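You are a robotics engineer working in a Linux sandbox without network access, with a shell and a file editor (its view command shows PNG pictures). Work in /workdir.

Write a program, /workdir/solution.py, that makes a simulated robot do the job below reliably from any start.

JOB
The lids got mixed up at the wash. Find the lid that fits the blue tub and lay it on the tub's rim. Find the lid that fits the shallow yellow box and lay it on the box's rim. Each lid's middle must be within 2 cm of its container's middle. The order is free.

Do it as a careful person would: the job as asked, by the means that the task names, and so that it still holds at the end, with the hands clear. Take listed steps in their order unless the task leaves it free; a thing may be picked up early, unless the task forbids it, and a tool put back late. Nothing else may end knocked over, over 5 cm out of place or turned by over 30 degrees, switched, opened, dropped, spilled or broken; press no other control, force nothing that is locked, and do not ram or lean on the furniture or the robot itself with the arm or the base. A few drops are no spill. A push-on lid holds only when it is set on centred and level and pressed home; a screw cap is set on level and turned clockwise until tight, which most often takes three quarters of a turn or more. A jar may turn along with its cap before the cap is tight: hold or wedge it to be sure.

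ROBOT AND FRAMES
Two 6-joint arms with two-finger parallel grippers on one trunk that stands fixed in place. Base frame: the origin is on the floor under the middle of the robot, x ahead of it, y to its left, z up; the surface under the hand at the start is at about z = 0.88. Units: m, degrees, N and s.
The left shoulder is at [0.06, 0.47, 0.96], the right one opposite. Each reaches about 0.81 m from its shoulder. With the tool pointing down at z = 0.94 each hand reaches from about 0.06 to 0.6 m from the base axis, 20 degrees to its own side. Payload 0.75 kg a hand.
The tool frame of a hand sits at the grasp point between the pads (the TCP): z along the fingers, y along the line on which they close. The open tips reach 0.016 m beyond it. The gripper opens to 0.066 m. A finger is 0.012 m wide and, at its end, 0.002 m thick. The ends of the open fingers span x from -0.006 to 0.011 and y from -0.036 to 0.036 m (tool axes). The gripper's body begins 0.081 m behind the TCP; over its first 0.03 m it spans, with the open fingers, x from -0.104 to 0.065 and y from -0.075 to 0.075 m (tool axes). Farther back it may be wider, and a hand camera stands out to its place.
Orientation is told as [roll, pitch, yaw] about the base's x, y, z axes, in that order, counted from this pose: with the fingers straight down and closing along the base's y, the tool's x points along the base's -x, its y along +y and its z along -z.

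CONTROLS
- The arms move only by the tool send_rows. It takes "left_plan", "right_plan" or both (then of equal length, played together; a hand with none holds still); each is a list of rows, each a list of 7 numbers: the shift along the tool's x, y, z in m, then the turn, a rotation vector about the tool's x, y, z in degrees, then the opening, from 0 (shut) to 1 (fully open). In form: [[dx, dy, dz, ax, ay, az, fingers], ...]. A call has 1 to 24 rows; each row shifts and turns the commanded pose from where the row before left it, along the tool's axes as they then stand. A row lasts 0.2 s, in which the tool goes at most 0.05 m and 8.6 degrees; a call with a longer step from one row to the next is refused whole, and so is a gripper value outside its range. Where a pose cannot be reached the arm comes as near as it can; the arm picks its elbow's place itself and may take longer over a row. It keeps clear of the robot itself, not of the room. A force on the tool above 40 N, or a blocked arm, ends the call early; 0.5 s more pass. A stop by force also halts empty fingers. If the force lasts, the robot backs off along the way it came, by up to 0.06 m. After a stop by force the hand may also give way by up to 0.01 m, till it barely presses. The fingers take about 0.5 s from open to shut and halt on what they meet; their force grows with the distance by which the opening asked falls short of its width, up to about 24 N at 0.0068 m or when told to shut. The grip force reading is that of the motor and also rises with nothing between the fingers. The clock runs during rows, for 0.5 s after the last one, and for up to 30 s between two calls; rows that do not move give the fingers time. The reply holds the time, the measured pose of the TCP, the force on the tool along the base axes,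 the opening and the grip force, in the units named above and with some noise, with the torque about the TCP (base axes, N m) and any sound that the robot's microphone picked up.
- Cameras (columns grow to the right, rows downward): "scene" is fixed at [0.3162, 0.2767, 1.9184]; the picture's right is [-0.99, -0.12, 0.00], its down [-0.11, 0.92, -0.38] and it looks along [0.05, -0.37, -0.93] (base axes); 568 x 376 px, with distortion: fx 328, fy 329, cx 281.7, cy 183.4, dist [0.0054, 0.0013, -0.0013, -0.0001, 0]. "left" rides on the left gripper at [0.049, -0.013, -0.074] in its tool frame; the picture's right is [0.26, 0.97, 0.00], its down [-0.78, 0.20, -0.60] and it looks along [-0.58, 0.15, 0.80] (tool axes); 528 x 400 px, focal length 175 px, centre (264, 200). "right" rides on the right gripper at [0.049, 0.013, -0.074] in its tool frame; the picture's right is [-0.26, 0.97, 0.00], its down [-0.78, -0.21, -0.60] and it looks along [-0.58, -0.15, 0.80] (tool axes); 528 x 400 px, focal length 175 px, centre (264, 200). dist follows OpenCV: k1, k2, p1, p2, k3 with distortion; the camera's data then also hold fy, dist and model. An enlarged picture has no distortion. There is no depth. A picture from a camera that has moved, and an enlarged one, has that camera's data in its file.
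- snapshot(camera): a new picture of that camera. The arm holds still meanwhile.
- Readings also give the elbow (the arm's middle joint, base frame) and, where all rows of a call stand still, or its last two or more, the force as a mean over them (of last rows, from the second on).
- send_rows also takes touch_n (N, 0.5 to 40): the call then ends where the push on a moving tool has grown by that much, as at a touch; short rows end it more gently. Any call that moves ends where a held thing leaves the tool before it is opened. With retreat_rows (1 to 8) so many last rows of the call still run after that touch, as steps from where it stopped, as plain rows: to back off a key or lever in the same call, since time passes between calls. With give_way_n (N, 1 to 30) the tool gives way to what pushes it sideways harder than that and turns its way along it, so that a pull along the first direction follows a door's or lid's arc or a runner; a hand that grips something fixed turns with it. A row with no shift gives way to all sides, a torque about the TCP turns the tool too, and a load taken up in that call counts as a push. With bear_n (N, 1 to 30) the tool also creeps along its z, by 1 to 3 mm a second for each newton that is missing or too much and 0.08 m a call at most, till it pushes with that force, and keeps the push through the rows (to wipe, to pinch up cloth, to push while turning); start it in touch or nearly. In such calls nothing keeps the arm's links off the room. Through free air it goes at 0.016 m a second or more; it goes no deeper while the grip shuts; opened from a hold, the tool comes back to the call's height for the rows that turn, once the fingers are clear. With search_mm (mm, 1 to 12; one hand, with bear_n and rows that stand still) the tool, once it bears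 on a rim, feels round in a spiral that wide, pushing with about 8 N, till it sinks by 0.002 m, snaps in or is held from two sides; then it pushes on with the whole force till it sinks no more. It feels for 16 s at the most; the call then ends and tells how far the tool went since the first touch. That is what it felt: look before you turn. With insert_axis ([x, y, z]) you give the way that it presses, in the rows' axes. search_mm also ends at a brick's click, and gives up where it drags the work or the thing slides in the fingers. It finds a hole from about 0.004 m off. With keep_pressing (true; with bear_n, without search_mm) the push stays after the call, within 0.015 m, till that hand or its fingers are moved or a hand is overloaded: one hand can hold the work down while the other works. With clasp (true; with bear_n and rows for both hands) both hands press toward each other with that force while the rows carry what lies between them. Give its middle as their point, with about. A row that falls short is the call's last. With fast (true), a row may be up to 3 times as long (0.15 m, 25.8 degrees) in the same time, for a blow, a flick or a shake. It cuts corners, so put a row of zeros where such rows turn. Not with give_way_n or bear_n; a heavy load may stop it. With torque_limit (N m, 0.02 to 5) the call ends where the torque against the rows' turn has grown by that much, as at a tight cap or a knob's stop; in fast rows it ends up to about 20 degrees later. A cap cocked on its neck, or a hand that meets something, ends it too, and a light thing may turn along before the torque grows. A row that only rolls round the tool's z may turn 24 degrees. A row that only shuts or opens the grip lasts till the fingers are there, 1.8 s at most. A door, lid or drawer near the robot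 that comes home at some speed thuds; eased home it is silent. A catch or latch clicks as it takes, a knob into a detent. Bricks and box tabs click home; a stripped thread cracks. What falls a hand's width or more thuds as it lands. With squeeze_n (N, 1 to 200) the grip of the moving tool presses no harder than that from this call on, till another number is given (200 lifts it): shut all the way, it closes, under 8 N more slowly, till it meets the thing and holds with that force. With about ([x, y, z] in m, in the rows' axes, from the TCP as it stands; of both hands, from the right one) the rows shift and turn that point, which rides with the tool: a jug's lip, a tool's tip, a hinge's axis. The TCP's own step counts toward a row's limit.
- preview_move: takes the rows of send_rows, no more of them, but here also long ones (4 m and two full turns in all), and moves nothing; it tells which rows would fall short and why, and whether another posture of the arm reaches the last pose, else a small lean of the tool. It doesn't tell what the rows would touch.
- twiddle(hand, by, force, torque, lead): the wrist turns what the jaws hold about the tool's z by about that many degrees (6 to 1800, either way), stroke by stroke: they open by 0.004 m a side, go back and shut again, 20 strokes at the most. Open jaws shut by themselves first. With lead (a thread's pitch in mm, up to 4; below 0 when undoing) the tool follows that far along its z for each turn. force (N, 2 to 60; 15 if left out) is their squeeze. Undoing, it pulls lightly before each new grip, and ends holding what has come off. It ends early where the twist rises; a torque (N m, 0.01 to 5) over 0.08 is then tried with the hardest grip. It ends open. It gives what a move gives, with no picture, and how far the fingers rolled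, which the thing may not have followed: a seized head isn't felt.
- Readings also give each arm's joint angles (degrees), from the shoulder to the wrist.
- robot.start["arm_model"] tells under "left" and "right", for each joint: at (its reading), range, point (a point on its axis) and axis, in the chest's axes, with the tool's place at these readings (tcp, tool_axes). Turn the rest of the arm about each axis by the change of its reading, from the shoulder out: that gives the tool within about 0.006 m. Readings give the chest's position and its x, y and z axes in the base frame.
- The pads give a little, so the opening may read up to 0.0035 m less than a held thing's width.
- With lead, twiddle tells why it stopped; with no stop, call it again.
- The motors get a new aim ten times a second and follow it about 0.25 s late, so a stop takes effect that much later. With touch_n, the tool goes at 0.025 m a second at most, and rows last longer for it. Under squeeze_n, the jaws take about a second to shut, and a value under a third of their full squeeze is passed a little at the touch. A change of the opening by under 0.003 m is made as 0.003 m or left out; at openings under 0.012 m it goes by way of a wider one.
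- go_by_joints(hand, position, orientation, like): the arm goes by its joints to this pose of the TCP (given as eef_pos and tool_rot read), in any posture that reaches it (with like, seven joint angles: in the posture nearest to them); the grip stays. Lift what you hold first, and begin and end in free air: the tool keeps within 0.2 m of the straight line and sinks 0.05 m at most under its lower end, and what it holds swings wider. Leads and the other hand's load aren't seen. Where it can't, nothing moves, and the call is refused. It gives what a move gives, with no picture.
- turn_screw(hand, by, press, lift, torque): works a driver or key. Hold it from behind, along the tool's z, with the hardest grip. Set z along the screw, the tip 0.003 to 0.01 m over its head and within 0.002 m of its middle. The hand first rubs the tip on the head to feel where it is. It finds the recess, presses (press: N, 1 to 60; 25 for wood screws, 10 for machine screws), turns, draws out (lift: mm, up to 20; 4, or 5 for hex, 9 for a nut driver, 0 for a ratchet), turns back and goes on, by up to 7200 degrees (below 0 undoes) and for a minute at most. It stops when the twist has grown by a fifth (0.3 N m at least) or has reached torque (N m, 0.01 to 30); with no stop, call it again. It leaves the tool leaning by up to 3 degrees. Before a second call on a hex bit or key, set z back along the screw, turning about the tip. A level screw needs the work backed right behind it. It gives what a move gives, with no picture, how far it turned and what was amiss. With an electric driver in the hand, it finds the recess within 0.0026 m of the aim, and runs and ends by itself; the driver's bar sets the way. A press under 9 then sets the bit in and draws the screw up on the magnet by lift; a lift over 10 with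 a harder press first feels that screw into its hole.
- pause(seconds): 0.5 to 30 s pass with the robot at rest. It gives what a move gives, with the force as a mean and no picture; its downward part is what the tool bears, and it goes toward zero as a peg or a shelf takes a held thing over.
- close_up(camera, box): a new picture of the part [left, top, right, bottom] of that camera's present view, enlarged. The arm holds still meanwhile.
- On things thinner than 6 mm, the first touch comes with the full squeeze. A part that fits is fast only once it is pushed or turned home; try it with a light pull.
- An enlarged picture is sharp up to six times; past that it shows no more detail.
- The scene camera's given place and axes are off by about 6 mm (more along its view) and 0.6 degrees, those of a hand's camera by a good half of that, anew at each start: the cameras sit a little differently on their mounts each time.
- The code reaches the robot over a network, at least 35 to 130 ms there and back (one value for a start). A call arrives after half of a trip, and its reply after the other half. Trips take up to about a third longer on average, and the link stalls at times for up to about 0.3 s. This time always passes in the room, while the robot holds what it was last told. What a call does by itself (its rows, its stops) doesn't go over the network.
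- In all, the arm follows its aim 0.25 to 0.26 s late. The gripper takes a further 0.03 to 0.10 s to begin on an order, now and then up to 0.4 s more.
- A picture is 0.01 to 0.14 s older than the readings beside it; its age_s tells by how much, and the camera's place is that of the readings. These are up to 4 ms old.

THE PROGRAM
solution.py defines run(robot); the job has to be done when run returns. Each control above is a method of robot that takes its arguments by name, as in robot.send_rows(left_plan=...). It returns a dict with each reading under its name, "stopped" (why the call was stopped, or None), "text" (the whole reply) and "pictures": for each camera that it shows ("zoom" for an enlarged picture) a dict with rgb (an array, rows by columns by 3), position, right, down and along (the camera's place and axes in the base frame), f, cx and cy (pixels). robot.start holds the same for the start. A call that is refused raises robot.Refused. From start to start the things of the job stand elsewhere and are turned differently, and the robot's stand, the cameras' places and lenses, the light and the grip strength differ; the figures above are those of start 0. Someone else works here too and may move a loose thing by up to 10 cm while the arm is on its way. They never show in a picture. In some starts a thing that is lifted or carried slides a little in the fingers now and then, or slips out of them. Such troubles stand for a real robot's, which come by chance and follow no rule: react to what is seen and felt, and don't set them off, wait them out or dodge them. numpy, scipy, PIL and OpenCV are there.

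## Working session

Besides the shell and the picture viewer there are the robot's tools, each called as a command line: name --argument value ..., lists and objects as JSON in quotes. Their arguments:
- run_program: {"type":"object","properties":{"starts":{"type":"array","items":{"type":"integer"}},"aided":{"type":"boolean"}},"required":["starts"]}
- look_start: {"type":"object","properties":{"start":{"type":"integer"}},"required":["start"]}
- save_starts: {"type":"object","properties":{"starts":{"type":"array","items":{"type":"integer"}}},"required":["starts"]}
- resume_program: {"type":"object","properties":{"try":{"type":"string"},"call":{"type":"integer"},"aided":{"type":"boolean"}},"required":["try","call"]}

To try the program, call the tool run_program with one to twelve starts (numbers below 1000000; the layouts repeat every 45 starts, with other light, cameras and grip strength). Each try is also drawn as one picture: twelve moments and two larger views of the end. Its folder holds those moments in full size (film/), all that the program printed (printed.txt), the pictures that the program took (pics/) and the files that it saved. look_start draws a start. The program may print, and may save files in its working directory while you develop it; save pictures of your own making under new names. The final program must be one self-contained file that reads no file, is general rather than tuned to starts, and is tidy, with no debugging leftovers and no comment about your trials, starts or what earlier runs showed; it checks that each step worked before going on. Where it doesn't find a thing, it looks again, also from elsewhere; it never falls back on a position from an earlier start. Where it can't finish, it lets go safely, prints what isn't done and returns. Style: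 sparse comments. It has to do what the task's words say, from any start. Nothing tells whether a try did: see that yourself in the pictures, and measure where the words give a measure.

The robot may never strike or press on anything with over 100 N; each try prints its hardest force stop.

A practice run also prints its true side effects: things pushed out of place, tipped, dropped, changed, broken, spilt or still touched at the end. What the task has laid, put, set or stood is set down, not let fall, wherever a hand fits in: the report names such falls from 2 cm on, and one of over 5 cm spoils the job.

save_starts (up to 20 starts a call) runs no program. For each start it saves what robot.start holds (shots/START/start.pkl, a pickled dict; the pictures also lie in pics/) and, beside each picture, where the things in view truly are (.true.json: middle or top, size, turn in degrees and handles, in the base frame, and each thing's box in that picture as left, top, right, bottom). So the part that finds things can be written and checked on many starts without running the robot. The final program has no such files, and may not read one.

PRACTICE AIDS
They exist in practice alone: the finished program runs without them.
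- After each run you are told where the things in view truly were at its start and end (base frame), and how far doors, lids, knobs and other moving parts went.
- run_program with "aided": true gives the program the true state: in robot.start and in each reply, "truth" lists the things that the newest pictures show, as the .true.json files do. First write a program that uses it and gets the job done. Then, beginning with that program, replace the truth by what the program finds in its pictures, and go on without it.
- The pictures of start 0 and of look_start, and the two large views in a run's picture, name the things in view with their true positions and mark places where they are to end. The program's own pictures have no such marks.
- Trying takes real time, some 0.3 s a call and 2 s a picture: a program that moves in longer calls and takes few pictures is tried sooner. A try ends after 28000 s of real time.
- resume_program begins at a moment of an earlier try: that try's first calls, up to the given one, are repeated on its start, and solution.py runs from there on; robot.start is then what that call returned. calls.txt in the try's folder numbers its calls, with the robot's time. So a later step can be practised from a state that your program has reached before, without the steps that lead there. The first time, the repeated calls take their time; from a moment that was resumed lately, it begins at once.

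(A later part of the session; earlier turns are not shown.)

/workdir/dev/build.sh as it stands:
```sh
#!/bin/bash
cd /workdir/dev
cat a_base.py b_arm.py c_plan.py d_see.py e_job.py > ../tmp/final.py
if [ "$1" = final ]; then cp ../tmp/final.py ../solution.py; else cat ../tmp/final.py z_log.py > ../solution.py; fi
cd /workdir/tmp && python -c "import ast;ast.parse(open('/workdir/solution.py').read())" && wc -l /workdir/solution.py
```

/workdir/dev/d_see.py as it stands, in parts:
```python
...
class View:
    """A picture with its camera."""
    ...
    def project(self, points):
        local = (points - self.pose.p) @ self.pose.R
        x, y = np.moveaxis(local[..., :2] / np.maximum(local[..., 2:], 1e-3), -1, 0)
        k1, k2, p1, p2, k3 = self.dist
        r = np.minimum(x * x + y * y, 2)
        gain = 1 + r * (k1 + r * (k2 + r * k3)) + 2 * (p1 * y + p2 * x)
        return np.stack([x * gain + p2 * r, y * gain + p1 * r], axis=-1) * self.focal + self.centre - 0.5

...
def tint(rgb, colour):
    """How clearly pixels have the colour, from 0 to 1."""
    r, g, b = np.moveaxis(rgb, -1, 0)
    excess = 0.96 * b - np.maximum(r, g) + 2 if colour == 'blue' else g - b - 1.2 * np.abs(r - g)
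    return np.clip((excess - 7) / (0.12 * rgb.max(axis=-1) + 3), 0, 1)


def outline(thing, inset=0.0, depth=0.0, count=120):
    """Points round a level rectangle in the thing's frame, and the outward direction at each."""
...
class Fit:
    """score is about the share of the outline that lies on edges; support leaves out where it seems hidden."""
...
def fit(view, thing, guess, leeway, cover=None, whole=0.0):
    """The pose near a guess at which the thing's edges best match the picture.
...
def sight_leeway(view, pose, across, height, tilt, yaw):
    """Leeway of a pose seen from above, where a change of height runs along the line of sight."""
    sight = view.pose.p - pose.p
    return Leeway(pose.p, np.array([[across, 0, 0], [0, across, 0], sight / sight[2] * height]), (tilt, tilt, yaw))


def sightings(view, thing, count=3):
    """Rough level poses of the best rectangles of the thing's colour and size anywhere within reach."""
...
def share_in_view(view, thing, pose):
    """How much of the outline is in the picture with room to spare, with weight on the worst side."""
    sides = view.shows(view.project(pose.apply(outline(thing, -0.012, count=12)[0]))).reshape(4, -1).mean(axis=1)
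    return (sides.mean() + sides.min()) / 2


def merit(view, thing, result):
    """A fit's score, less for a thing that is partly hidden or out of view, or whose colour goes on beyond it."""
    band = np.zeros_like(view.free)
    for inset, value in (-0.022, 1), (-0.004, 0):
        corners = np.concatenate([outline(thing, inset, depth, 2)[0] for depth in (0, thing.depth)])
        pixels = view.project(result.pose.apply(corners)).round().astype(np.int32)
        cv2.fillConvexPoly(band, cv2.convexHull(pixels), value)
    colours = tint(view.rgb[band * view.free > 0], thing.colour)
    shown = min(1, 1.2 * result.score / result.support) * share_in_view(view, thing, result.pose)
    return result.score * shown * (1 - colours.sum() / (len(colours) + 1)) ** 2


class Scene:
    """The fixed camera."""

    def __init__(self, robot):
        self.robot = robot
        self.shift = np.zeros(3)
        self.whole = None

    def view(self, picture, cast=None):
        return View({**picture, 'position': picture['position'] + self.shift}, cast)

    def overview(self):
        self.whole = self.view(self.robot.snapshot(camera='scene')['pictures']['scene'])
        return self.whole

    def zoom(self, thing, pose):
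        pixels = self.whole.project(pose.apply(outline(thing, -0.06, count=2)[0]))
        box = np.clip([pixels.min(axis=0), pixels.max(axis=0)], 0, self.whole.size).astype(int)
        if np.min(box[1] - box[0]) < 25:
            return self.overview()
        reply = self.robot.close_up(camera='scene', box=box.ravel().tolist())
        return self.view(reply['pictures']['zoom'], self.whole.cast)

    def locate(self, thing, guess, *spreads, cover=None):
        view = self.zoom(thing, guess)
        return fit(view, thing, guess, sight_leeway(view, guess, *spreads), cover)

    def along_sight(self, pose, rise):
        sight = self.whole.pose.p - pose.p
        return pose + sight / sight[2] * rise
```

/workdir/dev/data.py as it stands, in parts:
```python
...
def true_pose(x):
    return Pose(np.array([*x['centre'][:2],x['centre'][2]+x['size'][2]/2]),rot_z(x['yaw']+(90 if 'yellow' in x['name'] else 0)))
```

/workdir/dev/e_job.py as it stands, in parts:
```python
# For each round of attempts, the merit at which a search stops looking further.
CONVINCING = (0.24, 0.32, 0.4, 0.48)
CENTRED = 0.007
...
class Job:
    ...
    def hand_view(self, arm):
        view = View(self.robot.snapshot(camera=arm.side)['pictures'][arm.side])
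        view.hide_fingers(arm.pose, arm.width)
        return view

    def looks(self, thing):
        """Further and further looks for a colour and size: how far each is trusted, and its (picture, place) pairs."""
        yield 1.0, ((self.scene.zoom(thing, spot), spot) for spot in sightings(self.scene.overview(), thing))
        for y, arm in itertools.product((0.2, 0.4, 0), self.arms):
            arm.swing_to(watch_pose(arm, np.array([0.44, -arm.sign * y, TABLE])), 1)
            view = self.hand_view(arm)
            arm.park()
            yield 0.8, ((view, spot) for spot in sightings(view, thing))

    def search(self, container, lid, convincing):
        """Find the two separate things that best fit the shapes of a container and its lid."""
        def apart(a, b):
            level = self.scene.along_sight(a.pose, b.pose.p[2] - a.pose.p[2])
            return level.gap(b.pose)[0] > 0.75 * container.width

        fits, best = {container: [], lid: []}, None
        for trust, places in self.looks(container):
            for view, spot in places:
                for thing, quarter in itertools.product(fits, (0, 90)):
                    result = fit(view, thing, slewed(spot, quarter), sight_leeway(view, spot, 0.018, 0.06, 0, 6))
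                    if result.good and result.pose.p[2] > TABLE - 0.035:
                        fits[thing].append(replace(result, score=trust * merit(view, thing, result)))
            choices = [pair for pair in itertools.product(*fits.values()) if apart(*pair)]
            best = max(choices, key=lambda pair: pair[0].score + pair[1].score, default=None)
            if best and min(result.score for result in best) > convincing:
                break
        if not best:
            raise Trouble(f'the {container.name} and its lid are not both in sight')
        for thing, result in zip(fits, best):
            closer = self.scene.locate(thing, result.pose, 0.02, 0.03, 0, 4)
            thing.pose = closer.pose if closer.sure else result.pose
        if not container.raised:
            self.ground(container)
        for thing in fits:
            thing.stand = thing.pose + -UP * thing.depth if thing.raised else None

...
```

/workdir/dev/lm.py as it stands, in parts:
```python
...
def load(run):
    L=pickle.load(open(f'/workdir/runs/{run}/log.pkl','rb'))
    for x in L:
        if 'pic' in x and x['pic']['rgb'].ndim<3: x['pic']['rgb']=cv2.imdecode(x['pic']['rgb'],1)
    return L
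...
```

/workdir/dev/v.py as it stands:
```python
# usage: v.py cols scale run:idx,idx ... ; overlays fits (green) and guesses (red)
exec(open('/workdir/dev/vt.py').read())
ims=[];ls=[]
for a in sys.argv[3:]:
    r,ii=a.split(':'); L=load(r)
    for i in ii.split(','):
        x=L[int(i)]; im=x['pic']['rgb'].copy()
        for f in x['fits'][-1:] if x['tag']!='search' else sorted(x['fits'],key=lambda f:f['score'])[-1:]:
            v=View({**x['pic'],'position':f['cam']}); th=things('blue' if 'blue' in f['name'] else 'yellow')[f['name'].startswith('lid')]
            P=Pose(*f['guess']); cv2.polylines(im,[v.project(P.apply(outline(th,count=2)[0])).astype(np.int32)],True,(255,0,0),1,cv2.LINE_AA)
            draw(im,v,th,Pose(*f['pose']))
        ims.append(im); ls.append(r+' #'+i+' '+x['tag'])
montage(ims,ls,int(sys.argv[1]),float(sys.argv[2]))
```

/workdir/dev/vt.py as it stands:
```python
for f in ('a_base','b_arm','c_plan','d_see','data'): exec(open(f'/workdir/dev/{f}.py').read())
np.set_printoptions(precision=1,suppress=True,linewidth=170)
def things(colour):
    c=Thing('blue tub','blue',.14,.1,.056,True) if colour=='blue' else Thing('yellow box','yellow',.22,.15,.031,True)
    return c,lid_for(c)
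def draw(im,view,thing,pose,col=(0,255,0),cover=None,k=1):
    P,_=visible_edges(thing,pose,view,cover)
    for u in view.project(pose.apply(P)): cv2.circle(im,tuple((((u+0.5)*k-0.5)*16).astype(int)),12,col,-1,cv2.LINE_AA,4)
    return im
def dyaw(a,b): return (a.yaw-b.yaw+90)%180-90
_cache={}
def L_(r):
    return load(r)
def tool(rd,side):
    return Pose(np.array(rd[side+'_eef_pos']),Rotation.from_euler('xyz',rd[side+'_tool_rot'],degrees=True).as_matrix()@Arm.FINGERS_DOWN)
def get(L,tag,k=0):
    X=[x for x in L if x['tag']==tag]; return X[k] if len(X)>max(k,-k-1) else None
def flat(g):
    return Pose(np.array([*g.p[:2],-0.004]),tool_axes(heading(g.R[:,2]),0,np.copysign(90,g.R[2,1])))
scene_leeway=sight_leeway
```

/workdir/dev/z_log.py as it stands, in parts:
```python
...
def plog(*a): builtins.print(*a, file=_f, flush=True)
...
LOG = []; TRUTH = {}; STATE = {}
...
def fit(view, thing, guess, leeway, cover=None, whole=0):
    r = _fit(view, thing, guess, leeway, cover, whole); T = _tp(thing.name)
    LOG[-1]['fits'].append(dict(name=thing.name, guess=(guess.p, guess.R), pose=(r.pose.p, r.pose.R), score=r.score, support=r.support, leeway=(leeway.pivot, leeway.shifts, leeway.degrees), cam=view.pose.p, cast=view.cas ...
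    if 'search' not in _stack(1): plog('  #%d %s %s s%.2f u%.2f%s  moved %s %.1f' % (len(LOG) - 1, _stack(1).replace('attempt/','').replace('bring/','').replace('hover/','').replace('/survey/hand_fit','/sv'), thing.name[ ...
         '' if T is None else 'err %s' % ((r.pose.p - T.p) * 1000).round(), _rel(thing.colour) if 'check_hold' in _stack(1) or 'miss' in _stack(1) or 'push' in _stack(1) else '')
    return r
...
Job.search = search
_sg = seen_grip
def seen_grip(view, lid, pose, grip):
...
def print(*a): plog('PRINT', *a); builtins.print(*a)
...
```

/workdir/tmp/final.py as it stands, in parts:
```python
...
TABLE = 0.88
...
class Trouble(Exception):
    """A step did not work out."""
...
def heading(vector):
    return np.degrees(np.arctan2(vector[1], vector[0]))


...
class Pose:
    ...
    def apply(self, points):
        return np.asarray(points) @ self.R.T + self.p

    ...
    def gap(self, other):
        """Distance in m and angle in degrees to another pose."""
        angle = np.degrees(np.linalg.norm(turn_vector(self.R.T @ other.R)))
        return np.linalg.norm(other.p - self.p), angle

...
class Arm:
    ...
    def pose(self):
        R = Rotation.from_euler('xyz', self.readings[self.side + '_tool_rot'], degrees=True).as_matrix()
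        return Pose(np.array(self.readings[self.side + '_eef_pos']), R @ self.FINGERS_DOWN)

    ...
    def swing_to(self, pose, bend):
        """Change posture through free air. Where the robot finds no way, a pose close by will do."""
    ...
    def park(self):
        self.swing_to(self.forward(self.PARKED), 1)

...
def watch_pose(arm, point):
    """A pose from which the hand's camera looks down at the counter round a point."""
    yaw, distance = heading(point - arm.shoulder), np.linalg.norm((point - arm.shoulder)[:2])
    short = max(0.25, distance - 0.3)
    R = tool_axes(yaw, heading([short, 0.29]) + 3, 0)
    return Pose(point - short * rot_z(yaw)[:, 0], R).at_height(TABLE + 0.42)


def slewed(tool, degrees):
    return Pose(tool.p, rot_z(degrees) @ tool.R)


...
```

run_program --starts '[93,240,95,180,279]' --aided true

```text
start 93: the program ran to its end; ended at 167 s after 145 calls; force stops 0; side effects: none; picture: runs/044_start93/film.png
truly, at the start (base frame, m): blue tub lid middle [0.42, 0.22, 1.009], turned -180.0 degrees; blue tub middle [0.375, -0.017, 0.908], turned -74.0 degrees; yellow food box lid middle [0.48, -0.45, 1.009], turned 90.0 degrees; yellow food box middle [0.56, -0.22, 1.006], turned 180.0 degrees; sugar pot middle [0.42, 0.22, 0.942], turned 90.0 degrees; mixing bowl middle [0.56, -0.22, 0.935], turned 90.0 degrees; measuring cup middle [0.48, -0.45, 0.943], turned 90.0 degrees; mug middle [0.617, 0.216, 0.936], turned -85.0 degrees; top counter drawer middle [0.543, 0.449, 0.744], slid to 0.0 (shut 0.0, open 0.46)
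truly, at the end (base frame, m): blue tub lid middle [0.374, -0.016, 0.936], turned 106.0 degrees; blue tub middle [0.375, -0.017, 0.908], turned -74.0 degrees; yellow food box lid middle [0.56, -0.219, 1.022], turned 180.0 degrees; yellow food box middle [0.56, -0.22, 1.006], turned 180.0 degrees; sugar pot lid middle [0.42, -0.69, 0.915], turned 90.0 degrees; measuring cup middle [0.48, -0.45, 0.943], turned 90.0 degrees
truly, parts that move: top counter drawer slides from 0 (shut) to 460 (open) mm: 0 at the start, 0 to 0 on the way, 0 at the end; calculator zero key slides from 0 (shut) to 2 (open) mm: -0 at the start, -0 to -0 on the way, -0 at the end; calculator clear key slides from 0 (shut) to 2 (open) mm: -0 at the start, -0 to -0 on the way, -0 at the end; calculator one key slides from 0 (shut) to 2 (open) mm: -0 at the start, -0 to -0 on the way, -0 at the end; calculator divide key slides from 0 (shut) to 2 (open) mm: -0 at the start, -0 to -0 on the way, -0 at the end; calculator three key slides from 0 (shut) to 2 (open) mm: -0 at the start, -0 to -0 on the way, -0 at the end; calculator two key slides from 0 (shut) to 2 (open) mm: -0 at the start, -0 to -0 on the way, -0 at the end; calculator six key slides from 0 (shut) to 2 (open) mm: -0 at the start, -0 to -0 on the way, -0 at the end

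start 240: the program ran to its end; ended at 166 s after 147 calls; force stops 0; side effects: none; picture: runs/044_start240/film.png
truly, at the start (base frame, m): blue tub lid middle [0.42, 0.27, 1.009], turned -180.0 degrees; blue tub middle [0.393, 0.026, 0.908], turned -161.0 degrees; yellow food box lid middle [0.48, -0.4, 1.009], turned 90.0 degrees; yellow food box middle [0.56, -0.17, 1.006], turned 180.0 degrees; sugar pot middle [0.42, 0.27, 0.942], turned 90.0 degrees; mixing bowl middle [0.56, -0.17, 0.935], turned 90.0 degrees; measuring cup middle [0.48, -0.4, 0.943], turned 90.0 degrees; calculator equals key middle [0.62, 0.137, 0.899], slid to -0.0 (shut 0.0, open 0.002); calculator divide key middle [0.625, 0.16, 0.899], slid to -0.0 (shut 0.0, open 0.002); mug middle [0.617, 0.266, 0.936], turned -85.0 degrees
truly, at the end (base frame, m): blue tub lid middle [0.394, 0.027, 0.936], turned -159.0 degrees; blue tub middle [0.394, 0.026, 0.908], turned -161.0 degrees; yellow food box lid middle [0.561, -0.169, 1.022], turned -179.0 degrees; yellow food box middle [0.56, -0.17, 1.006], turned -180.0 degrees; sugar pot lid middle [0.385, -0.6, 0.915], turned 90.0 degrees; measuring cup middle [0.48, -0.4, 0.943], turned 90.0 degrees
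truly, parts that move: calculator equals key slides from 0 (shut) to 2 (open) mm: -0 at the start, -0 to -0 on the way, -0 at the end; calculator divide key slides from 0 (shut) to 2 (open) mm: -0 at the start, -0 to -0 on the way, -0 at the end; calculator two key slides from 0 (shut) to 2 (open) mm: -0 at the start, -0 to -0 on the way, -0 at the end; calculator three key slides from 0 (shut) to 2 (open) mm: -0 at the start, -0 to -0 on the way, -0 at the end; calculator plus key slides from 0 (shut) to 2 (open) mm: -0 at the start, -0 to -0 on the way, -0 at the end; calculator five key slides from 0 (shut) to 2 (open) mm: -0 at the start, -0 to -0 on the way, -0 at the end; calculator six key slides from 0 (shut) to 2 (open) mm: -0 at the start, -0 to -0 on the way, -0 at the end; calculator minus key slides from 0 (shut) to 2 (open) mm: -0 at the start, -0 to -0 on the way, -0 at the end

start 95: the program ran to its end; ended at 159 s after 125 calls; force stops 0; side effects: none; picture: runs/044_start95/film.png
truly, at the start (base frame, m): blue tub lid middle [0.42, 0.17, 1.009], turned -180.0 degrees; blue tub middle [0.41, -0.062, 0.908], turned 90.0 degrees; yellow food box lid middle [0.48, -0.5, 1.009], turned 90.0 degrees; yellow food box middle [0.56, -0.27, 1.006], turned 180.0 degrees; mixing bowl middle [0.56, -0.27, 0.935], turned 90.0 degrees; measuring cup middle [0.48, -0.5, 0.943], turned 90.0 degrees; sugar pot middle [0.42, 0.17, 0.942], turned 90.0 degrees; mug middle [0.617, 0.166, 0.936], turned -85.0 degrees; top counter drawer middle [0.543, 0.399, 0.744], slid to 0.0 (shut 0.0, open 0.46)
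truly, at the end (base frame, m): blue tub lid middle [0.42, 0.17, 1.009], turned -180.0 degrees; blue tub middle [0.41, -0.062, 0.908], turned 90.0 degrees; yellow food box lid middle [0.56, -0.271, 1.022], turned -180.0 degrees; yellow food box middle [0.56, -0.27, 1.006], turned -180.0 degrees; sugar pot lid middle [0.36, -0.7, 0.915], turned 90.0 degrees; measuring cup middle [0.48, -0.5, 0.943], turned 90.0 degrees
truly, parts that move: top counter drawer slides from 0 (shut) to 460 (open) mm: 0 at the start, 0 to 0 on the way, 0 at the end; order book cover turns from 0 (shut) to 170 (open) degrees: -0 at the start, -0 to -0 on the way, -0 at the end; calculator equals key slides from 0 (shut) to 2 (open) mm: -0 at the start, -0 to -0 on the way, -0 at the end; calculator plus key slides from 0 (shut) to 2 (open) mm: -0 at the start, -0 to -0 on the way, -0 at the end; calculator minus key slides from 0 (shut) to 2 (open) mm: -0 at the start, -0 to -0 on the way, -0 at the end; calculator divide key slides from 0 (shut) to 2 (open) mm: -0 at the start, -0 to -0 on the way, -0 at the end; calculator times key slides from 0 (shut) to 2 (open) mm: -0 at the start, -0 to -0 on the way, -0 at the end; calculator three key slides from 0 (shut) to 2 (open) mm: -0 at the start, -0 to -0 on the way, -0 at the end
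blue tub: no hand can take the lid of the blue tub to the rim
blue tub: no hand can take the lid of the blue tub to the rim
blue tub: no hand can take the lid of the blue tub to the rim
blue tub: no hand can take the lid of the blue tub to the rim
Not done: the lid does not lie centred on the blue tub.

start 180: the program ran to its end; ended at 153 s after 135 calls; force stops 0; side effects: none; picture: runs/044_start180/film.png
truly, at the start (base frame, m): blue tub lid middle [0.42, 0.27, 1.009], turned -180.0 degrees; blue tub middle [0.395, 0.11, 0.908], turned -160.0 degrees; yellow food box lid middle [0.48, -0.4, 1.009], turned 90.0 degrees; yellow food box middle [0.56, -0.17, 1.006], turned 180.0 degrees; sugar pot middle [0.42, 0.27, 0.942], turned 90.0 degrees; mixing bowl middle [0.56, -0.17, 0.935], turned 90.0 degrees; measuring cup middle [0.48, -0.4, 0.943], turned 90.0 degrees; calculator equals key middle [0.62, 0.137, 0.899], slid to -0.0 (shut 0.0, open 0.002); calculator divide key middle [0.625, 0.16, 0.899], slid to -0.0 (shut 0.0, open 0.002); calculator zero key middle [0.63, 0.184, 0.899], slid to -0.0 (shut 0.0, open 0.002); mug middle [0.617, 0.266, 0.936], turned -85.0 degrees; calculator plus key middle [0.643, 0.132, 0.899], slid to -0.0 (shut 0.0, open 0.002); calculator clear key middle [0.635, 0.207, 0.899], slid to -0.0 (shut 0.0, open 0.002); calculator three key middle [0.648, 0.156, 0.899], slid to -0.0 (shut 0.0, open 0.002)
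truly, at the end (base frame, m): blue tub lid middle [0.396, 0.11, 0.936], turned -161.0 degrees; blue tub middle [0.395, 0.11, 0.908], turned -160.0 degrees; yellow food box lid middle [0.56, -0.17, 1.022], turned -180.0 degrees; yellow food box middle [0.56, -0.17, 1.006], turned -180.0 degrees; sugar pot lid middle [0.453, -0.6, 0.915], turned 90.0 degrees; measuring cup middle [0.48, -0.4, 0.943], turned 90.0 degrees
truly, parts that move: calculator equals key slides from 0 (shut) to 2 (open) mm: -0 at the start, -0 to -0 on the way, -0 at the end; calculator divide key slides from 0 (shut) to 2 (open) mm: -0 at the start, -0 to -0 on the way, -0 at the end; calculator zero key slides from 0 (shut) to 2 (open) mm: -0 at the start, -0 to -0 on the way, -0 at the end; calculator plus key slides from 0 (shut) to 2 (open) mm: -0 at the start, -0 to -0 on the way, -0 at the end; calculator clear key slides from 0 (shut) to 2 (open) mm: -0 at the start, -0 to -0 on the way, -0 at the end; calculator three key slides from 0 (shut) to 2 (open) mm: -0 at the start, -0 to -0 on the way, -0 at the end; calculator two key slides from 0 (shut) to 2 (open) mm: -0 at the start, -0 to -0 on the way, -0 at the end; calculator one key slides from 0 (shut) to 2 (open) mm: -0 at the start, -0 to -0 on the way, -0 at the end

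start 279: the program ran to its end; ended at 159 s after 147 calls; force stops 0; side effects: none; picture: runs/044_start279/film.png
truly, at the start (base frame, m): blue tub lid middle [0.42, 0.27, 1.009], turned -180.0 degrees; blue tub middle [0.406, 0.038, 0.908], turned 173.0 degrees; yellow food box lid middle [0.48, -0.4, 1.009], turned 90.0 degrees; yellow food box middle [0.56, -0.17, 1.006], turned 180.0 degrees; sugar pot middle [0.42, 0.27, 0.942], turned 90.0 degrees; mixing bowl middle [0.56, -0.17, 0.935], turned 90.0 degrees; measuring cup middle [0.48, -0.4, 0.943], turned 90.0 degrees; calculator equals key middle [0.62, 0.137, 0.899], slid to -0.0 (shut 0.0, open 0.002); calculator divide key middle [0.625, 0.16, 0.899], slid to -0.0 (shut 0.0, open 0.002); calculator plus key middle [0.643, 0.132, 0.899], slid to -0.0 (shut 0.0, open 0.002); calculator three key middle [0.648, 0.156, 0.899], slid to -0.0 (shut 0.0, open 0.002)
truly, at the end (base frame, m): blue tub lid middle [0.408, 0.04, 0.936], turned 174.0 degrees; blue tub middle [0.406, 0.038, 0.908], turned 173.0 degrees; yellow food box lid middle [0.559, -0.17, 1.022], turned -180.0 degrees; yellow food box middle [0.56, -0.17, 1.006], turned -180.0 degrees; sugar pot lid middle [0.42, -0.537, 0.915], turned 90.0 degrees; measuring cup middle [0.48, -0.4, 0.943], turned 90.0 degrees
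truly, parts that move: calculator equals key slides from 0 (shut) to 2 (open) mm: -0 at the start, -0 to -0 on the way, -0 at the end; calculator divide key slides from 0 (shut) to 2 (open) mm: -0 at the start, -0 to -0 on the way, -0 at the end; calculator plus key slides from 0 (shut) to 2 (open) mm: -0 at the start, -0 to -0 on the way, -0 at the end; calculator three key slides from 0 (shut) to 2 (open) mm: -0 at the start, -0 to -0 on the way, -0 at the end; calculator clear key slides from 0 (shut) to 2 (open) mm: -0 at the start, -0 to -0 on the way, -0 at the end; calculator zero key slides from 0 (shut) to 2 (open) mm: -0 at the start, -0 to -0 on the way, -0 at the end; calculator one key slides from 0 (shut) to 2 (open) mm: -0 at the start, -0 to -0 on the way, -0 at the end; calculator two key slides from 0 (shut) to 2 (open) mm: -0 at the start, -0 to -0 on the way, -0 at the end
```

```bash
cd /workdir/dev; grep -H ' search ' ../runs/044_*/log.txt | cut -c9- | sed 's/log.txt://; s/  */ /g'; cat t32.py; cat plantest.py
```

```text
044_start180/ search blue 0.24 pics 6 hand 0 [-0. 11. 0.] [ 2. 17. -11.]
044_start180/ search yellow 0.24 pics 6 hand 0 [-3. 8. -0.] [-5. 6. -9.]
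044_start180/ search yellow 0.24 pics 6 hand 0 [-3. 8. 0.] [-5. 6. -9.]
044_start240/ search blue 0.24 pics 7 hand 1 [ -6. -15. 0.] [ -4. -13. -5.]
044_start240/ search yellow 0.24 pics 6 hand 0 [ -7. -14. 7.] [ -8. -18. 3.]
044_start240/ search yellow 0.24 pics 6 hand 0 [ -7. -14. 7.] [ -8. -18. 3.]
044_start279/ search blue 0.24 pics 6 hand 0 [7. 3. 0.] [7. 4. 9.]
044_start279/ search yellow 0.24 pics 6 hand 0 [ 3. 3. 15.] [ 2. 1. 10.]
044_start279/ search yellow 0.24 pics 6 hand 0 [ 3. 3. 15.] [ 2. 1. 10.]
044_start93/ search blue 0.24 pics 7 hand 1 [-4. 3. 0.] [-3. 4. 0.]
044_start93/ search yellow 0.24 pics 6 hand 0 [-2. 3. 1.] [-2. 3. 2.]
044_start93/ search yellow 0.24 pics 6 hand 0 [-2. 3. 1.] [-2. 3. 3.]
044_start95/ search blue 0.24 pics 6 hand 0 [ 1. -5. 0.] [-23. -27. -71.]
044_start95/ search yellow 0.24 pics 6 hand 0 [ 1. -8. -3.] [-1. -9. -1.]
044_start95/ search yellow 0.24 pics 6 hand 0 [-0. -5. 3.] [-1. -9. -0.]
044_start95/ search blue 0.32 pics 6 hand 0 [ 1. -5. 0.] [-23. -27. -70.]
044_start95/ search blue 0.4 pics 6 hand 0 [ 1. -5. 0.] [-23. -27. -70.]
044_start95/ search blue 0.48 pics 12 hand 6 [ 1. -5. 0.] [-23. -27. -71.]
exec(open('/workdir/dev/plantest.py').read().split("if __name__")[0])
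from multiprocessing import Pool
np.set_printoptions(precision=2,suppress=True,linewidth=200)
def load2(i):
    T={}
    for c in ['scene','left','right']:
        for t in json.load(open(f'/workdir/shots/{i}/pics/000_{c}.true.json'))['things']: T[t['name']]=t
    return T
def work(i):
    try: r,th0=load(i)
    except KeyError as e: return f'{i} missing {e}'
    rng=np.random.default_rng(i); out=[]
    arms=[Arm(r,s,dict(r.start)) for s in('left','right')]
    for k in (0,2):
        res=[]
        for n in range(N):
            sh=rng.normal(0,[.011,.011,.007])
            th=[replace(t,pose=slewed(t.pose+sh*[1,1,t.pose.p[2]>.96]+rng.normal(0,.002,3),rng.normal(0,.8))) for t in th0]
            for t in th: t.stand=t.pose+-UP*t.depth if t.raised else None
            if k: th[1].pose=resting(th[0].pose,th[0])
            H=max(t.pose.p[2] for t in th)+CARRY_RISE
            c,l=th[k],th[k+1]; o=[t for t in th if t is not c and t is not l]
            g=plan_grasp(arms,l,c,o,H)
            if g is None: res.append('G!'); continue
            l.pose=resting(lay_pose(c,l,g.grip,g.side,g.end),c)
            off=c.pose.inverse().apply(l.pose.p)[:2]; side=int(np.argmax([*off,*-off])); outw=c.pose.R@rot_z(90*side)[:,0]
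            edge=l.pose.at_height(c.pose.p[2]+.002).p+outw*l.half(side)
            p=plan_push(arms,edge+outw*PUSH_GAP,edge-outw*((l.pose.p-c.pose.p)@outw),th)
            res.append('%.0f/'%g.cost+('P!' if p is None else '%.0f@%d'%(p.cost,round(-np.degrees(np.arcsin(p.start.R[2,2]))))))
        out.append(' '.join(res))
    return '%2d b%s %s | y%s %s'%(i,th0[0].pose.p[:2],out[0],th0[2].pose.p[:2],out[1])
N=int(sys.argv[1])
if __name__=='__main__':
    r,_=load(0); a=Arm(r,'left',dict(r.start)); print(a.forward(a.PARKED).p,a.upper,a.fore,a.hand,a.crook)
    for s in Pool(2).imap(work,[int(x) for x in sys.argv[2:]] or range(44)): print(s,flush=True)
import pickle,json,time,sys
for f in ('a_base','b_arm','c_plan'): exec(open(f'/workdir/dev/{f}.py').read())
np.set_printoptions(precision=3,suppress=True)
class Rb: pass
def load(i):
    T={}
    for c in ['scene','left','right']:
        for t in json.load(open(f'/workdir/shots/{i}/pics/000_{c}.true.json'))['things']: T[t['name']]=t
    r=Rb(); r.start=pickle.load(open(f'/workdir/shots/{i}/start.pkl','rb'))
    tub=Thing('blue tub','blue',.14,.1,.056,True); box=Thing('yellow food box','yellow',.22,.15,.031,True)
    th=[tub,lid_for(tub),box,lid_for(box)]
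    for t,n in zip(th,['blue tub','blue tub lid','yellow food box','yellow food box lid']):
        x=T[n]; t.pose=Pose(np.array([*x['centre'][:2],x['foot_top_z'][1]]),rot_z(x['yaw']+(90 if 'yellow' in n else 0)))
    return r,th
if __name__=='__main__':
  for i in range(20):
    r,th=load(i); rd=dict(r.start); arms=[Arm(r,s,rd) for s in('left','right')]
    for k in (0,2):
        c,l=th[k],th[k+1]; o=[t for t in th if t is not c and t is not l]
        t0=time.time(); g=plan_grasp(arms,l,c,o); dt=time.time()-t0
        if g is None: print(i,c.name,'NONE'); continue
        take=take_pose(l,g.grip); lp=lay_pose(c,l,g.grip,g.side,g.end); give=lp@g.grip; pr=obstacles(th)
        side=(g.side+2*g.end)%4
        ps=[plan_push([g.arm]+[a for a in arms if a is not g.arm],c.pose.p+c.pose.R@rot_z(90*(side+j))[:,0]*(c.half(side+j)+0.04),c.pose.p+c.pose.R@rot_z(90*(side+j))[:,0]*c.half(side+j),th) for j in range(4)]
        print(i,c.colour[0],'%.1fs'%dt,g.arm.side[0],g.bend,'cost %.1f'%g.cost,'cam up' if g.arm.sign*g.grip.R[2,1]>0 else 'cam dn',(take.p-l.pose.p)[:2],'yaw %d -> %d'%(heading(take.R[:,2]),heading(give.R[:,2])),'tilt %d'%round(lp.tilt),'gap %.3f %.3f'%(clearance(take,pr),clearance(give,obstacles(th,l))),[p and (p.arm.side[0],round(float(p.cost),1)) for p in ps])
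```

```bash
cd /workdir/dev; python - <<'E'
exec(open('/workdir/dev/vt.py').read())
L=load('044_start95'); c,l=things('blue')
idx=[i for i,x in enumerate(L) if 'search' in x['tag'] and x['fits'] and 'blue' in x['fits'][0]['name']]
for i in idx[:5]+idx[-11:]:
    x=L[i]; f=x['fits'][0]; v=View({**x['pic'],'position':f['cam']},f['cast'])
    print(i,x['tag'][-16:],[('%s %.2f %.2f m%.2f'%(f['name'][:3],f['score'],f['support'],merit(v,(c,l)[f['name'].startswith('lid')],Fit(0,Pose(*f['pose']),f['score'],f['support']))),(f['pose'][0]*1000).round().astype(int).tolist(),round(heading(f['pose'][1][:,0]))) for f in x['fits'] if f['score']>.25 and f['pose'][0][1]>.08 and f['name'].startswith('lid')])
print(idx)
E
python v.py 2 1.2 044_start95:2,5
```

```text
1 pt/search/search []
2 pt/search/search [('lid 0.52 0.67 m0.43', [397, 143, 944], 90), ('lid 0.54 0.85 m0.38', [422, 166, 1005], 180)]
3 pt/search/search []
4 pt/search/search []
5 pt/search/search [('lid 0.53 0.67 m0.44', [397, 143, 942], 90)]
57 pt/search/search []
58 pt/search/search [('lid 0.52 0.68 m0.46', [397, 143, 944], 90), ('lid 0.54 0.85 m0.40', [422, 166, 1005], 180)]
59 pt/search/search []
60 /looks/hand_view [('lid 0.65 0.70 m0.55', [395, 144, 1016], -3), ('lid 0.58 0.69 m0.48', [392, 150, 1025], 178)]
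61 /looks/hand_view [('lid 0.68 0.75 m0.42', [443, 373, 918], 93), ('lid 0.63 0.73 m0.61', [404, 180, 1023], -177)]
62 /looks/hand_view [('lid 0.52 0.59 m0.33', [369, 131, 1031], 175), ('lid 0.45 0.58 m0.27', [370, 130, 1030], 175), ('lid 0.41 0.57 m0.22', [368, 132, 1032], 176)]
63 /looks/hand_view [('lid 0.55 0.60 m0.20', [561, 423, 896], 94), ('lid 0.58 0.65 m0.16', [608, 503, 843], -175)]
64 /looks/hand_view [('lid 0.62 0.68 m0.50', [396, 154, 1015], -2), ('lid 0.53 0.66 m0.26', [429, 100, 899], 88), ('lid 0.43 0.46 m0.19', [518, 96, 896], 90), ('lid 0.59 0.71 m0.47', [397, 153, 1013], 178)]
65 /looks/hand_view [('lid 0.73 0.80 m0.68', [407, 176, 1028], 3), ('lid 0.63 0.74 m0.38', [437, 332, 930], 92), ('lid 0.68 0.74 m0.41', [441, 343, 923], 92), ('lid 0.67 0.80 m0.61', [407, 177, 1027], -177)]
66 pt/search/search []
67 pt/search/search [('lid 0.53 0.68 m0.47', [397, 143, 942], 90)]
[1, 2, 3, 4, 5, 41, 42, 43, 44, 45, 49, 50, 51, 52, 53, 57, 58, 59, 60, 61, 62, 63, 64, 65, 66, 67]
```

View /workdir/tmp/a.png

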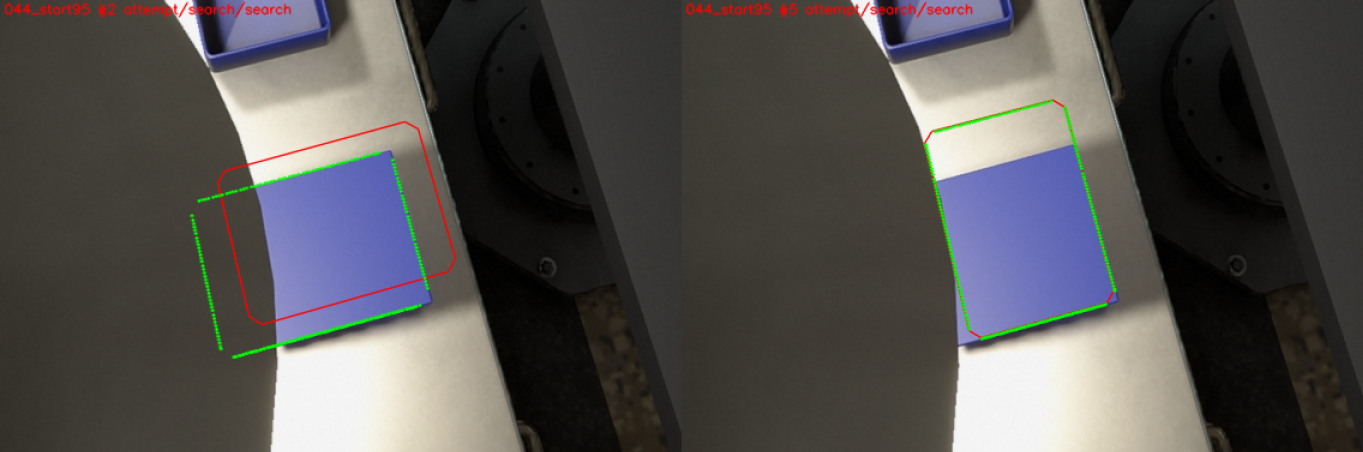

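```bash
cd /workdir/dev; python - <<'E'
s=open('d_see.py').read()
old=s[s.index('def merit('):s.index('class Scene')]
new='''def merit(view, thing, result):
    """A fit's score, less for a thing that is partly out of view or whose colour goes on beyond its outline."""
    band = np.zeros_like(view.free)
    for inset, value in (-0.022, 1), (-0.004, 0):
        corners = np.concatenate([outline(thing, inset, depth, 2)[0] for depth in (0, thing.depth)])
        pixels = view.project(result.pose.apply(corners)).round().astype(np.int32)
        cv2.fillConvexPoly(band, cv2.convexHull(pixels), value)
    colours = tint(view.rgb[band * view.free > 0], thing.colour)
    return result.score * (1 - colours.sum() / (len(colours) + 1)) ** 2 * share_in_view(view, thing, result.pose)


@dataclass
class Find:
    """A thing's pose by one look, and how much that counts."""
    look: int
    pose: Pose
    weight: float


def recognise(look, view, thing, spot):
    """The thing at a spot, lengthwise or crosswise, or None. A partly hidden one is easily mistaken."""
    fits = [fit(view, thing, slewed(spot, yaw), sight_leeway(view, spot, 0.018, 0.06, 0, 6)) for yaw in (0, 90)]
    fits = [result for result in fits if result.good and result.pose.p[2] > TABLE - 0.035]
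    if not fits:
        return None
    best = max(fits, key=lambda result: merit(view, thing, result) * result.support)
    trust = (0.8 if look else 1) * (1 if best.score > 0.75 * best.support else 0.35)
    return Find(look, best.pose, trust * merit(view, thing, best))


def agreeing(finds):
    """For each find, the weightiest find of each look that agrees with it, in the order of the looks."""
    finds = sorted(finds, key=lambda find: (find.look, find.weight))
    return [list({other.look: other for other in finds if other.pose.gap(find.pose)[0] < 0.06
                  and abs((other.pose.yaw - find.pose.yaw + 90) % 180 - 90) < 20}.values()) for find in finds]


def weight(finds):
    return sum(find.weight for find in finds)


'''
open('d_see.py','w').write(s.replace(old,new))
s=open('e_job.py').read()
old=s[s.index('    def looks('):s.index('        if not container.raised:')]
new='''    def looks(self, thing):
        """Further and further looks for a colour and size, each as a list of (picture, place) pairs."""
        yield [(self.scene.zoom(thing, spot), spot) for spot in sightings(self.scene.overview(), thing)]
        for y, arm in itertools.product((0.2, 0.4, 0), self.arms):
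            arm.swing_to(watch_pose(arm, np.array([0.44, -arm.sign * y, TABLE])), 1)
            view = self.hand_view(arm)
            arm.park()
            yield [(view, spot) for spot in sightings(view, thing)]

    def search(self, container, lid, convincing):
        """Find the two separate things that best fit the shapes of a container and its lid."""
        def apart(a, b):
            level = self.scene.along_sight(a[0].pose, b[0].pose.p[2] - a[0].pose.p[2])
            return level.gap(b[0].pose)[0] > 0.75 * container.width

        finds, best = {container: [], lid: []}, None
        for look, places in enumerate(self.looks(container)):
            for thing in finds:
                finds[thing] += filter(None, (recognise(look, view, thing, spot) for view, spot in places))
            choices = [pair for pair in itertools.product(*map(agreeing, finds.values())) if apart(*pair)]
            best = max(choices, key=lambda pair: sum(map(weight, pair)), default=None)
            if best and min(map(weight, best)) > convincing:
                break
        if not best:
            raise Trouble(f'the {container.name} and its lid are not both in sight')
        for thing, group in zip(finds, best):
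            closer = max((self.scene.locate(thing, find.pose, 0.02, 0.03, 0, 4) for find in group),
                         key=lambda result: result.score)
            thing.pose = closer.pose if closer.sure else max(group, key=lambda find: find.weight).pose
'''
s=s.replace(old,new)
s=s.replace('        for thing in fits:\n            thing.stand','        for thing in finds:\n            thing.stand')
s=s.replace('# For each round of attempts, the merit at which a search stops looking further.\nCONVINCING = (0.24, 0.32, 0.4, 0.48)','# For each round of attempts, the weight at which a search ends. A retry takes several looks that agree.\nCONVINCING = (0.24, 0.6, 0.9, 1.2)')
open('e_job.py','w').write(s)
s=open('z_log.py').read()
s=s.replace("_sg = seen_grip","_rc = recognise\ndef recognise(look, view, thing, spot):\n    r = _rc(look, view, thing, spot)\n    if r: plog('    find', look, thing.name[:3] + thing.colour[0], '%.2f' % r.weight, (r.pose.p * 1000).round(), round(r.pose.yaw))\n    return r\n_sg = seen_grip")
# keep each fit with the picture it was made in
s=s.replace("LOG[-1]['fits'].append(","next((x for x in LOG[::-1][:4] if x['pic']['f'] == view.focal[0] and np.allclose(np.abs(view.pose.R[:, 2] @ x['pic']['along']), 1, atol=2e-4) and x['pic']['cx'] == view.centre[0]), LOG[-1])['fits'].append(")
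open('z_log.py','w').write(s)
E
./build.sh
cat > t44.py <<'E'
exec(open('/workdir/dev/vt.py').read())
from multiprocessing import Pool
def one(s):
    st=pickle.load(open(f'/workdir/shots/{s}/start.pkl','rb')); v=View(st['pictures']['scene']); T={}
    for c in ['scene','left','right']:
        for t in json.load(open(f'/workdir/shots/{s}/pics/000_{c}.true.json'))['things']: T[t['name']]=t
    out=[]
    for col in ('blue','yellow'):
        th=things(col); spots=sightings(v,th[0])
        for t,n in zip(th,NAMES[col]):
            if n not in T: continue
            P=true_pose(T[n]); res=[]
            for sp in spots:
                fits=[fit(v,t,slewed(sp,y),sight_leeway(v,sp,0.018,0.06,0,6)) for y in (0,90)]
                fits=[r for r in fits if r.good and r.pose.p[2]>TABLE-.035]
                if fits: res.append([(merit(v,t,r),r.support,r.score/r.support,np.linalg.norm((r.pose.p-P.p)[:2])<.04 and abs(dyaw(r.pose,P))<12) for r in fits])
            old=max((f for r in res for f in r),default=None)
            new=max(((lambda b:(b[0]*(1 if b[2]>.75 else .35),*b[1:]))(max(r,key=lambda f:f[0]*f[1])) for r in res),default=None)
            out.append((s,n,old,new))
    return out
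if __name__=='__main__':
    R=sum(Pool(2).map(one,sorted(map(int,os.listdir('/workdir/shots')))[::3]),[])
    for n in sum(NAMES.values(),()):
        X=[x for x in R if x[1]==n]; print(n,len(X),'old right',sum(bool(x[2] and x[2][3]) for x in X),'new right',sum(bool(x[3] and x[3][3]) for x in X),'new convincing & wrong',[x[0] for x in X if x[3] and x[3][0]>.24 and not x[3][3]],'unconvincing',sum(not x[3] or x[3][0]<.24 for x in X))
E
time OMP_NUM_THREADS=1 OPENBLAS_NUM_THREADS=1 python t44.py
```

```text
1304 /workdir/solution.py
blue tub 55 old right 53 new right 47 new convincing & wrong [50, 59, 90, 102, 105, 280, 317, 329] unconvincing 1
blue tub lid 55 old right 44 new right 43 new convincing & wrong [12, 15, 53, 62, 228, 231, 271, 277, 323, 369, 372, 375] unconvincing 2
yellow food box 55 old right 50 new right 49 new convincing & wrong [30, 93, 234, 240, 332] unconvincing 1
yellow food box lid 55 old right 53 new right 53 new convincing & wrong [243] unconvincing 4
real	3m43.117s
user	7m12.956s
sys	0m1.553s
```

```bash
cd /workdir/dev; cat > t45.py <<'E'
exec(open('/workdir/dev/vt.py').read())
from multiprocessing import Pool
TR={}
def truth(s):
    p=f'/workdir/shots/{s%45}/pics/000_%s.true.json'; T={}
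    for c in ['scene','left','right']:
        if os.path.exists(p%c):
            for t in json.load(open(p%c))['things']: T[t['name']]=t
    return T
def one(r):
    L=load(r)[:13]; T=truth(int(r.split('start')[1])); out=[]
    for col in ('blue','yellow'):
        th=things(col); places=[]
        for x in L:
            if x['tag'].endswith('search') and len(x.get('fits',[]))==4 and col in x['fits'][0]['name']:
                f=x['fits'][0]; places.append((View({**x['pic'],'position':f['cam']},f['cast']),Pose(*f['guess'])))
        if not places or any(n not in T for n in NAMES[col]): continue
        cam=places[0][0].pose.p
        def apart(a,b):
            s=cam-a[0].pose.p; return np.linalg.norm(a[0].pose.p+s/s[2]*(b[0].pose.p[2]-a[0].pose.p[2])-b[0].pose.p)>.75*th[0].width
        F=[list(filter(None,(recognise(0,v,t,s) for v,s in places))) for t in th]
        ch=sorted((p for p in itertools.product(*map(agreeing,F)) if apart(*p)),key=lambda p:-sum(map(weight,p)))
        ok=lambda p:all(np.linalg.norm(g[0].pose.p-true_pose(T[n]).p)<.04 and abs(dyaw(g[0].pose,true_pose(T[n])))<10 for g,n in zip(p,NAMES[col]))
        wrong=[sum(map(weight,p)) for p in ch if not ok(p)]
        out.append((r[9:],col,bool(ch) and ok(ch[0]),ch and round(float(min(map(weight,ch[0]))),2),ch and round(float(sum(map(weight,ch[0]))-max(wrong,default=0)),2)))
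    return out
if __name__=='__main__':
    rs={}
    for p in sorted(glob.glob('/workdir/runs/0[1234]*/log.pkl')): r=os.path.basename(os.path.dirname(p)); rs[r.split('start')[1]]=r
    R=sum(Pool(2).map(one,[r for r in rs.values() if r>'015']),[])
    print(len(R),'wrong',[x for x in R if not x[2]]); print('unconvincing',[x for x in R if not x[3] or x[3]<=.24]); print('margin',sorted(R,key=lambda x:x[4] or 0)[:6])
E
time OMP_NUM_THREADS=1 OPENBLAS_NUM_THREADS=1 python t45.py
```

```text
72 wrong [('93', 'blue', False, 0.1, 0.0)]
unconvincing [('93', 'blue', False, 0.1, 0.0), ('95', 'blue', True, 0.17, 0.72), ('180', 'yellow', True, 0.12, 0.52), ('240', 'blue', True, 0.13, 0.77), ('482', 'blue', True, 0.15, 0.79)]
margin [('93', 'blue', False, 0.1, 0.0), ('196', 'yellow', True, 0.45, 0.23), ('189', 'yellow', True, 0.31, 0.27), ('187', 'yellow', True, 0.37, 0.29), ('65', 'yellow', True, 0.31, 0.29), ('69', 'yellow', True, 0.31, 0.29)]
real	2m39.702s
user	4m48.346s
sys	0m3.141s
```

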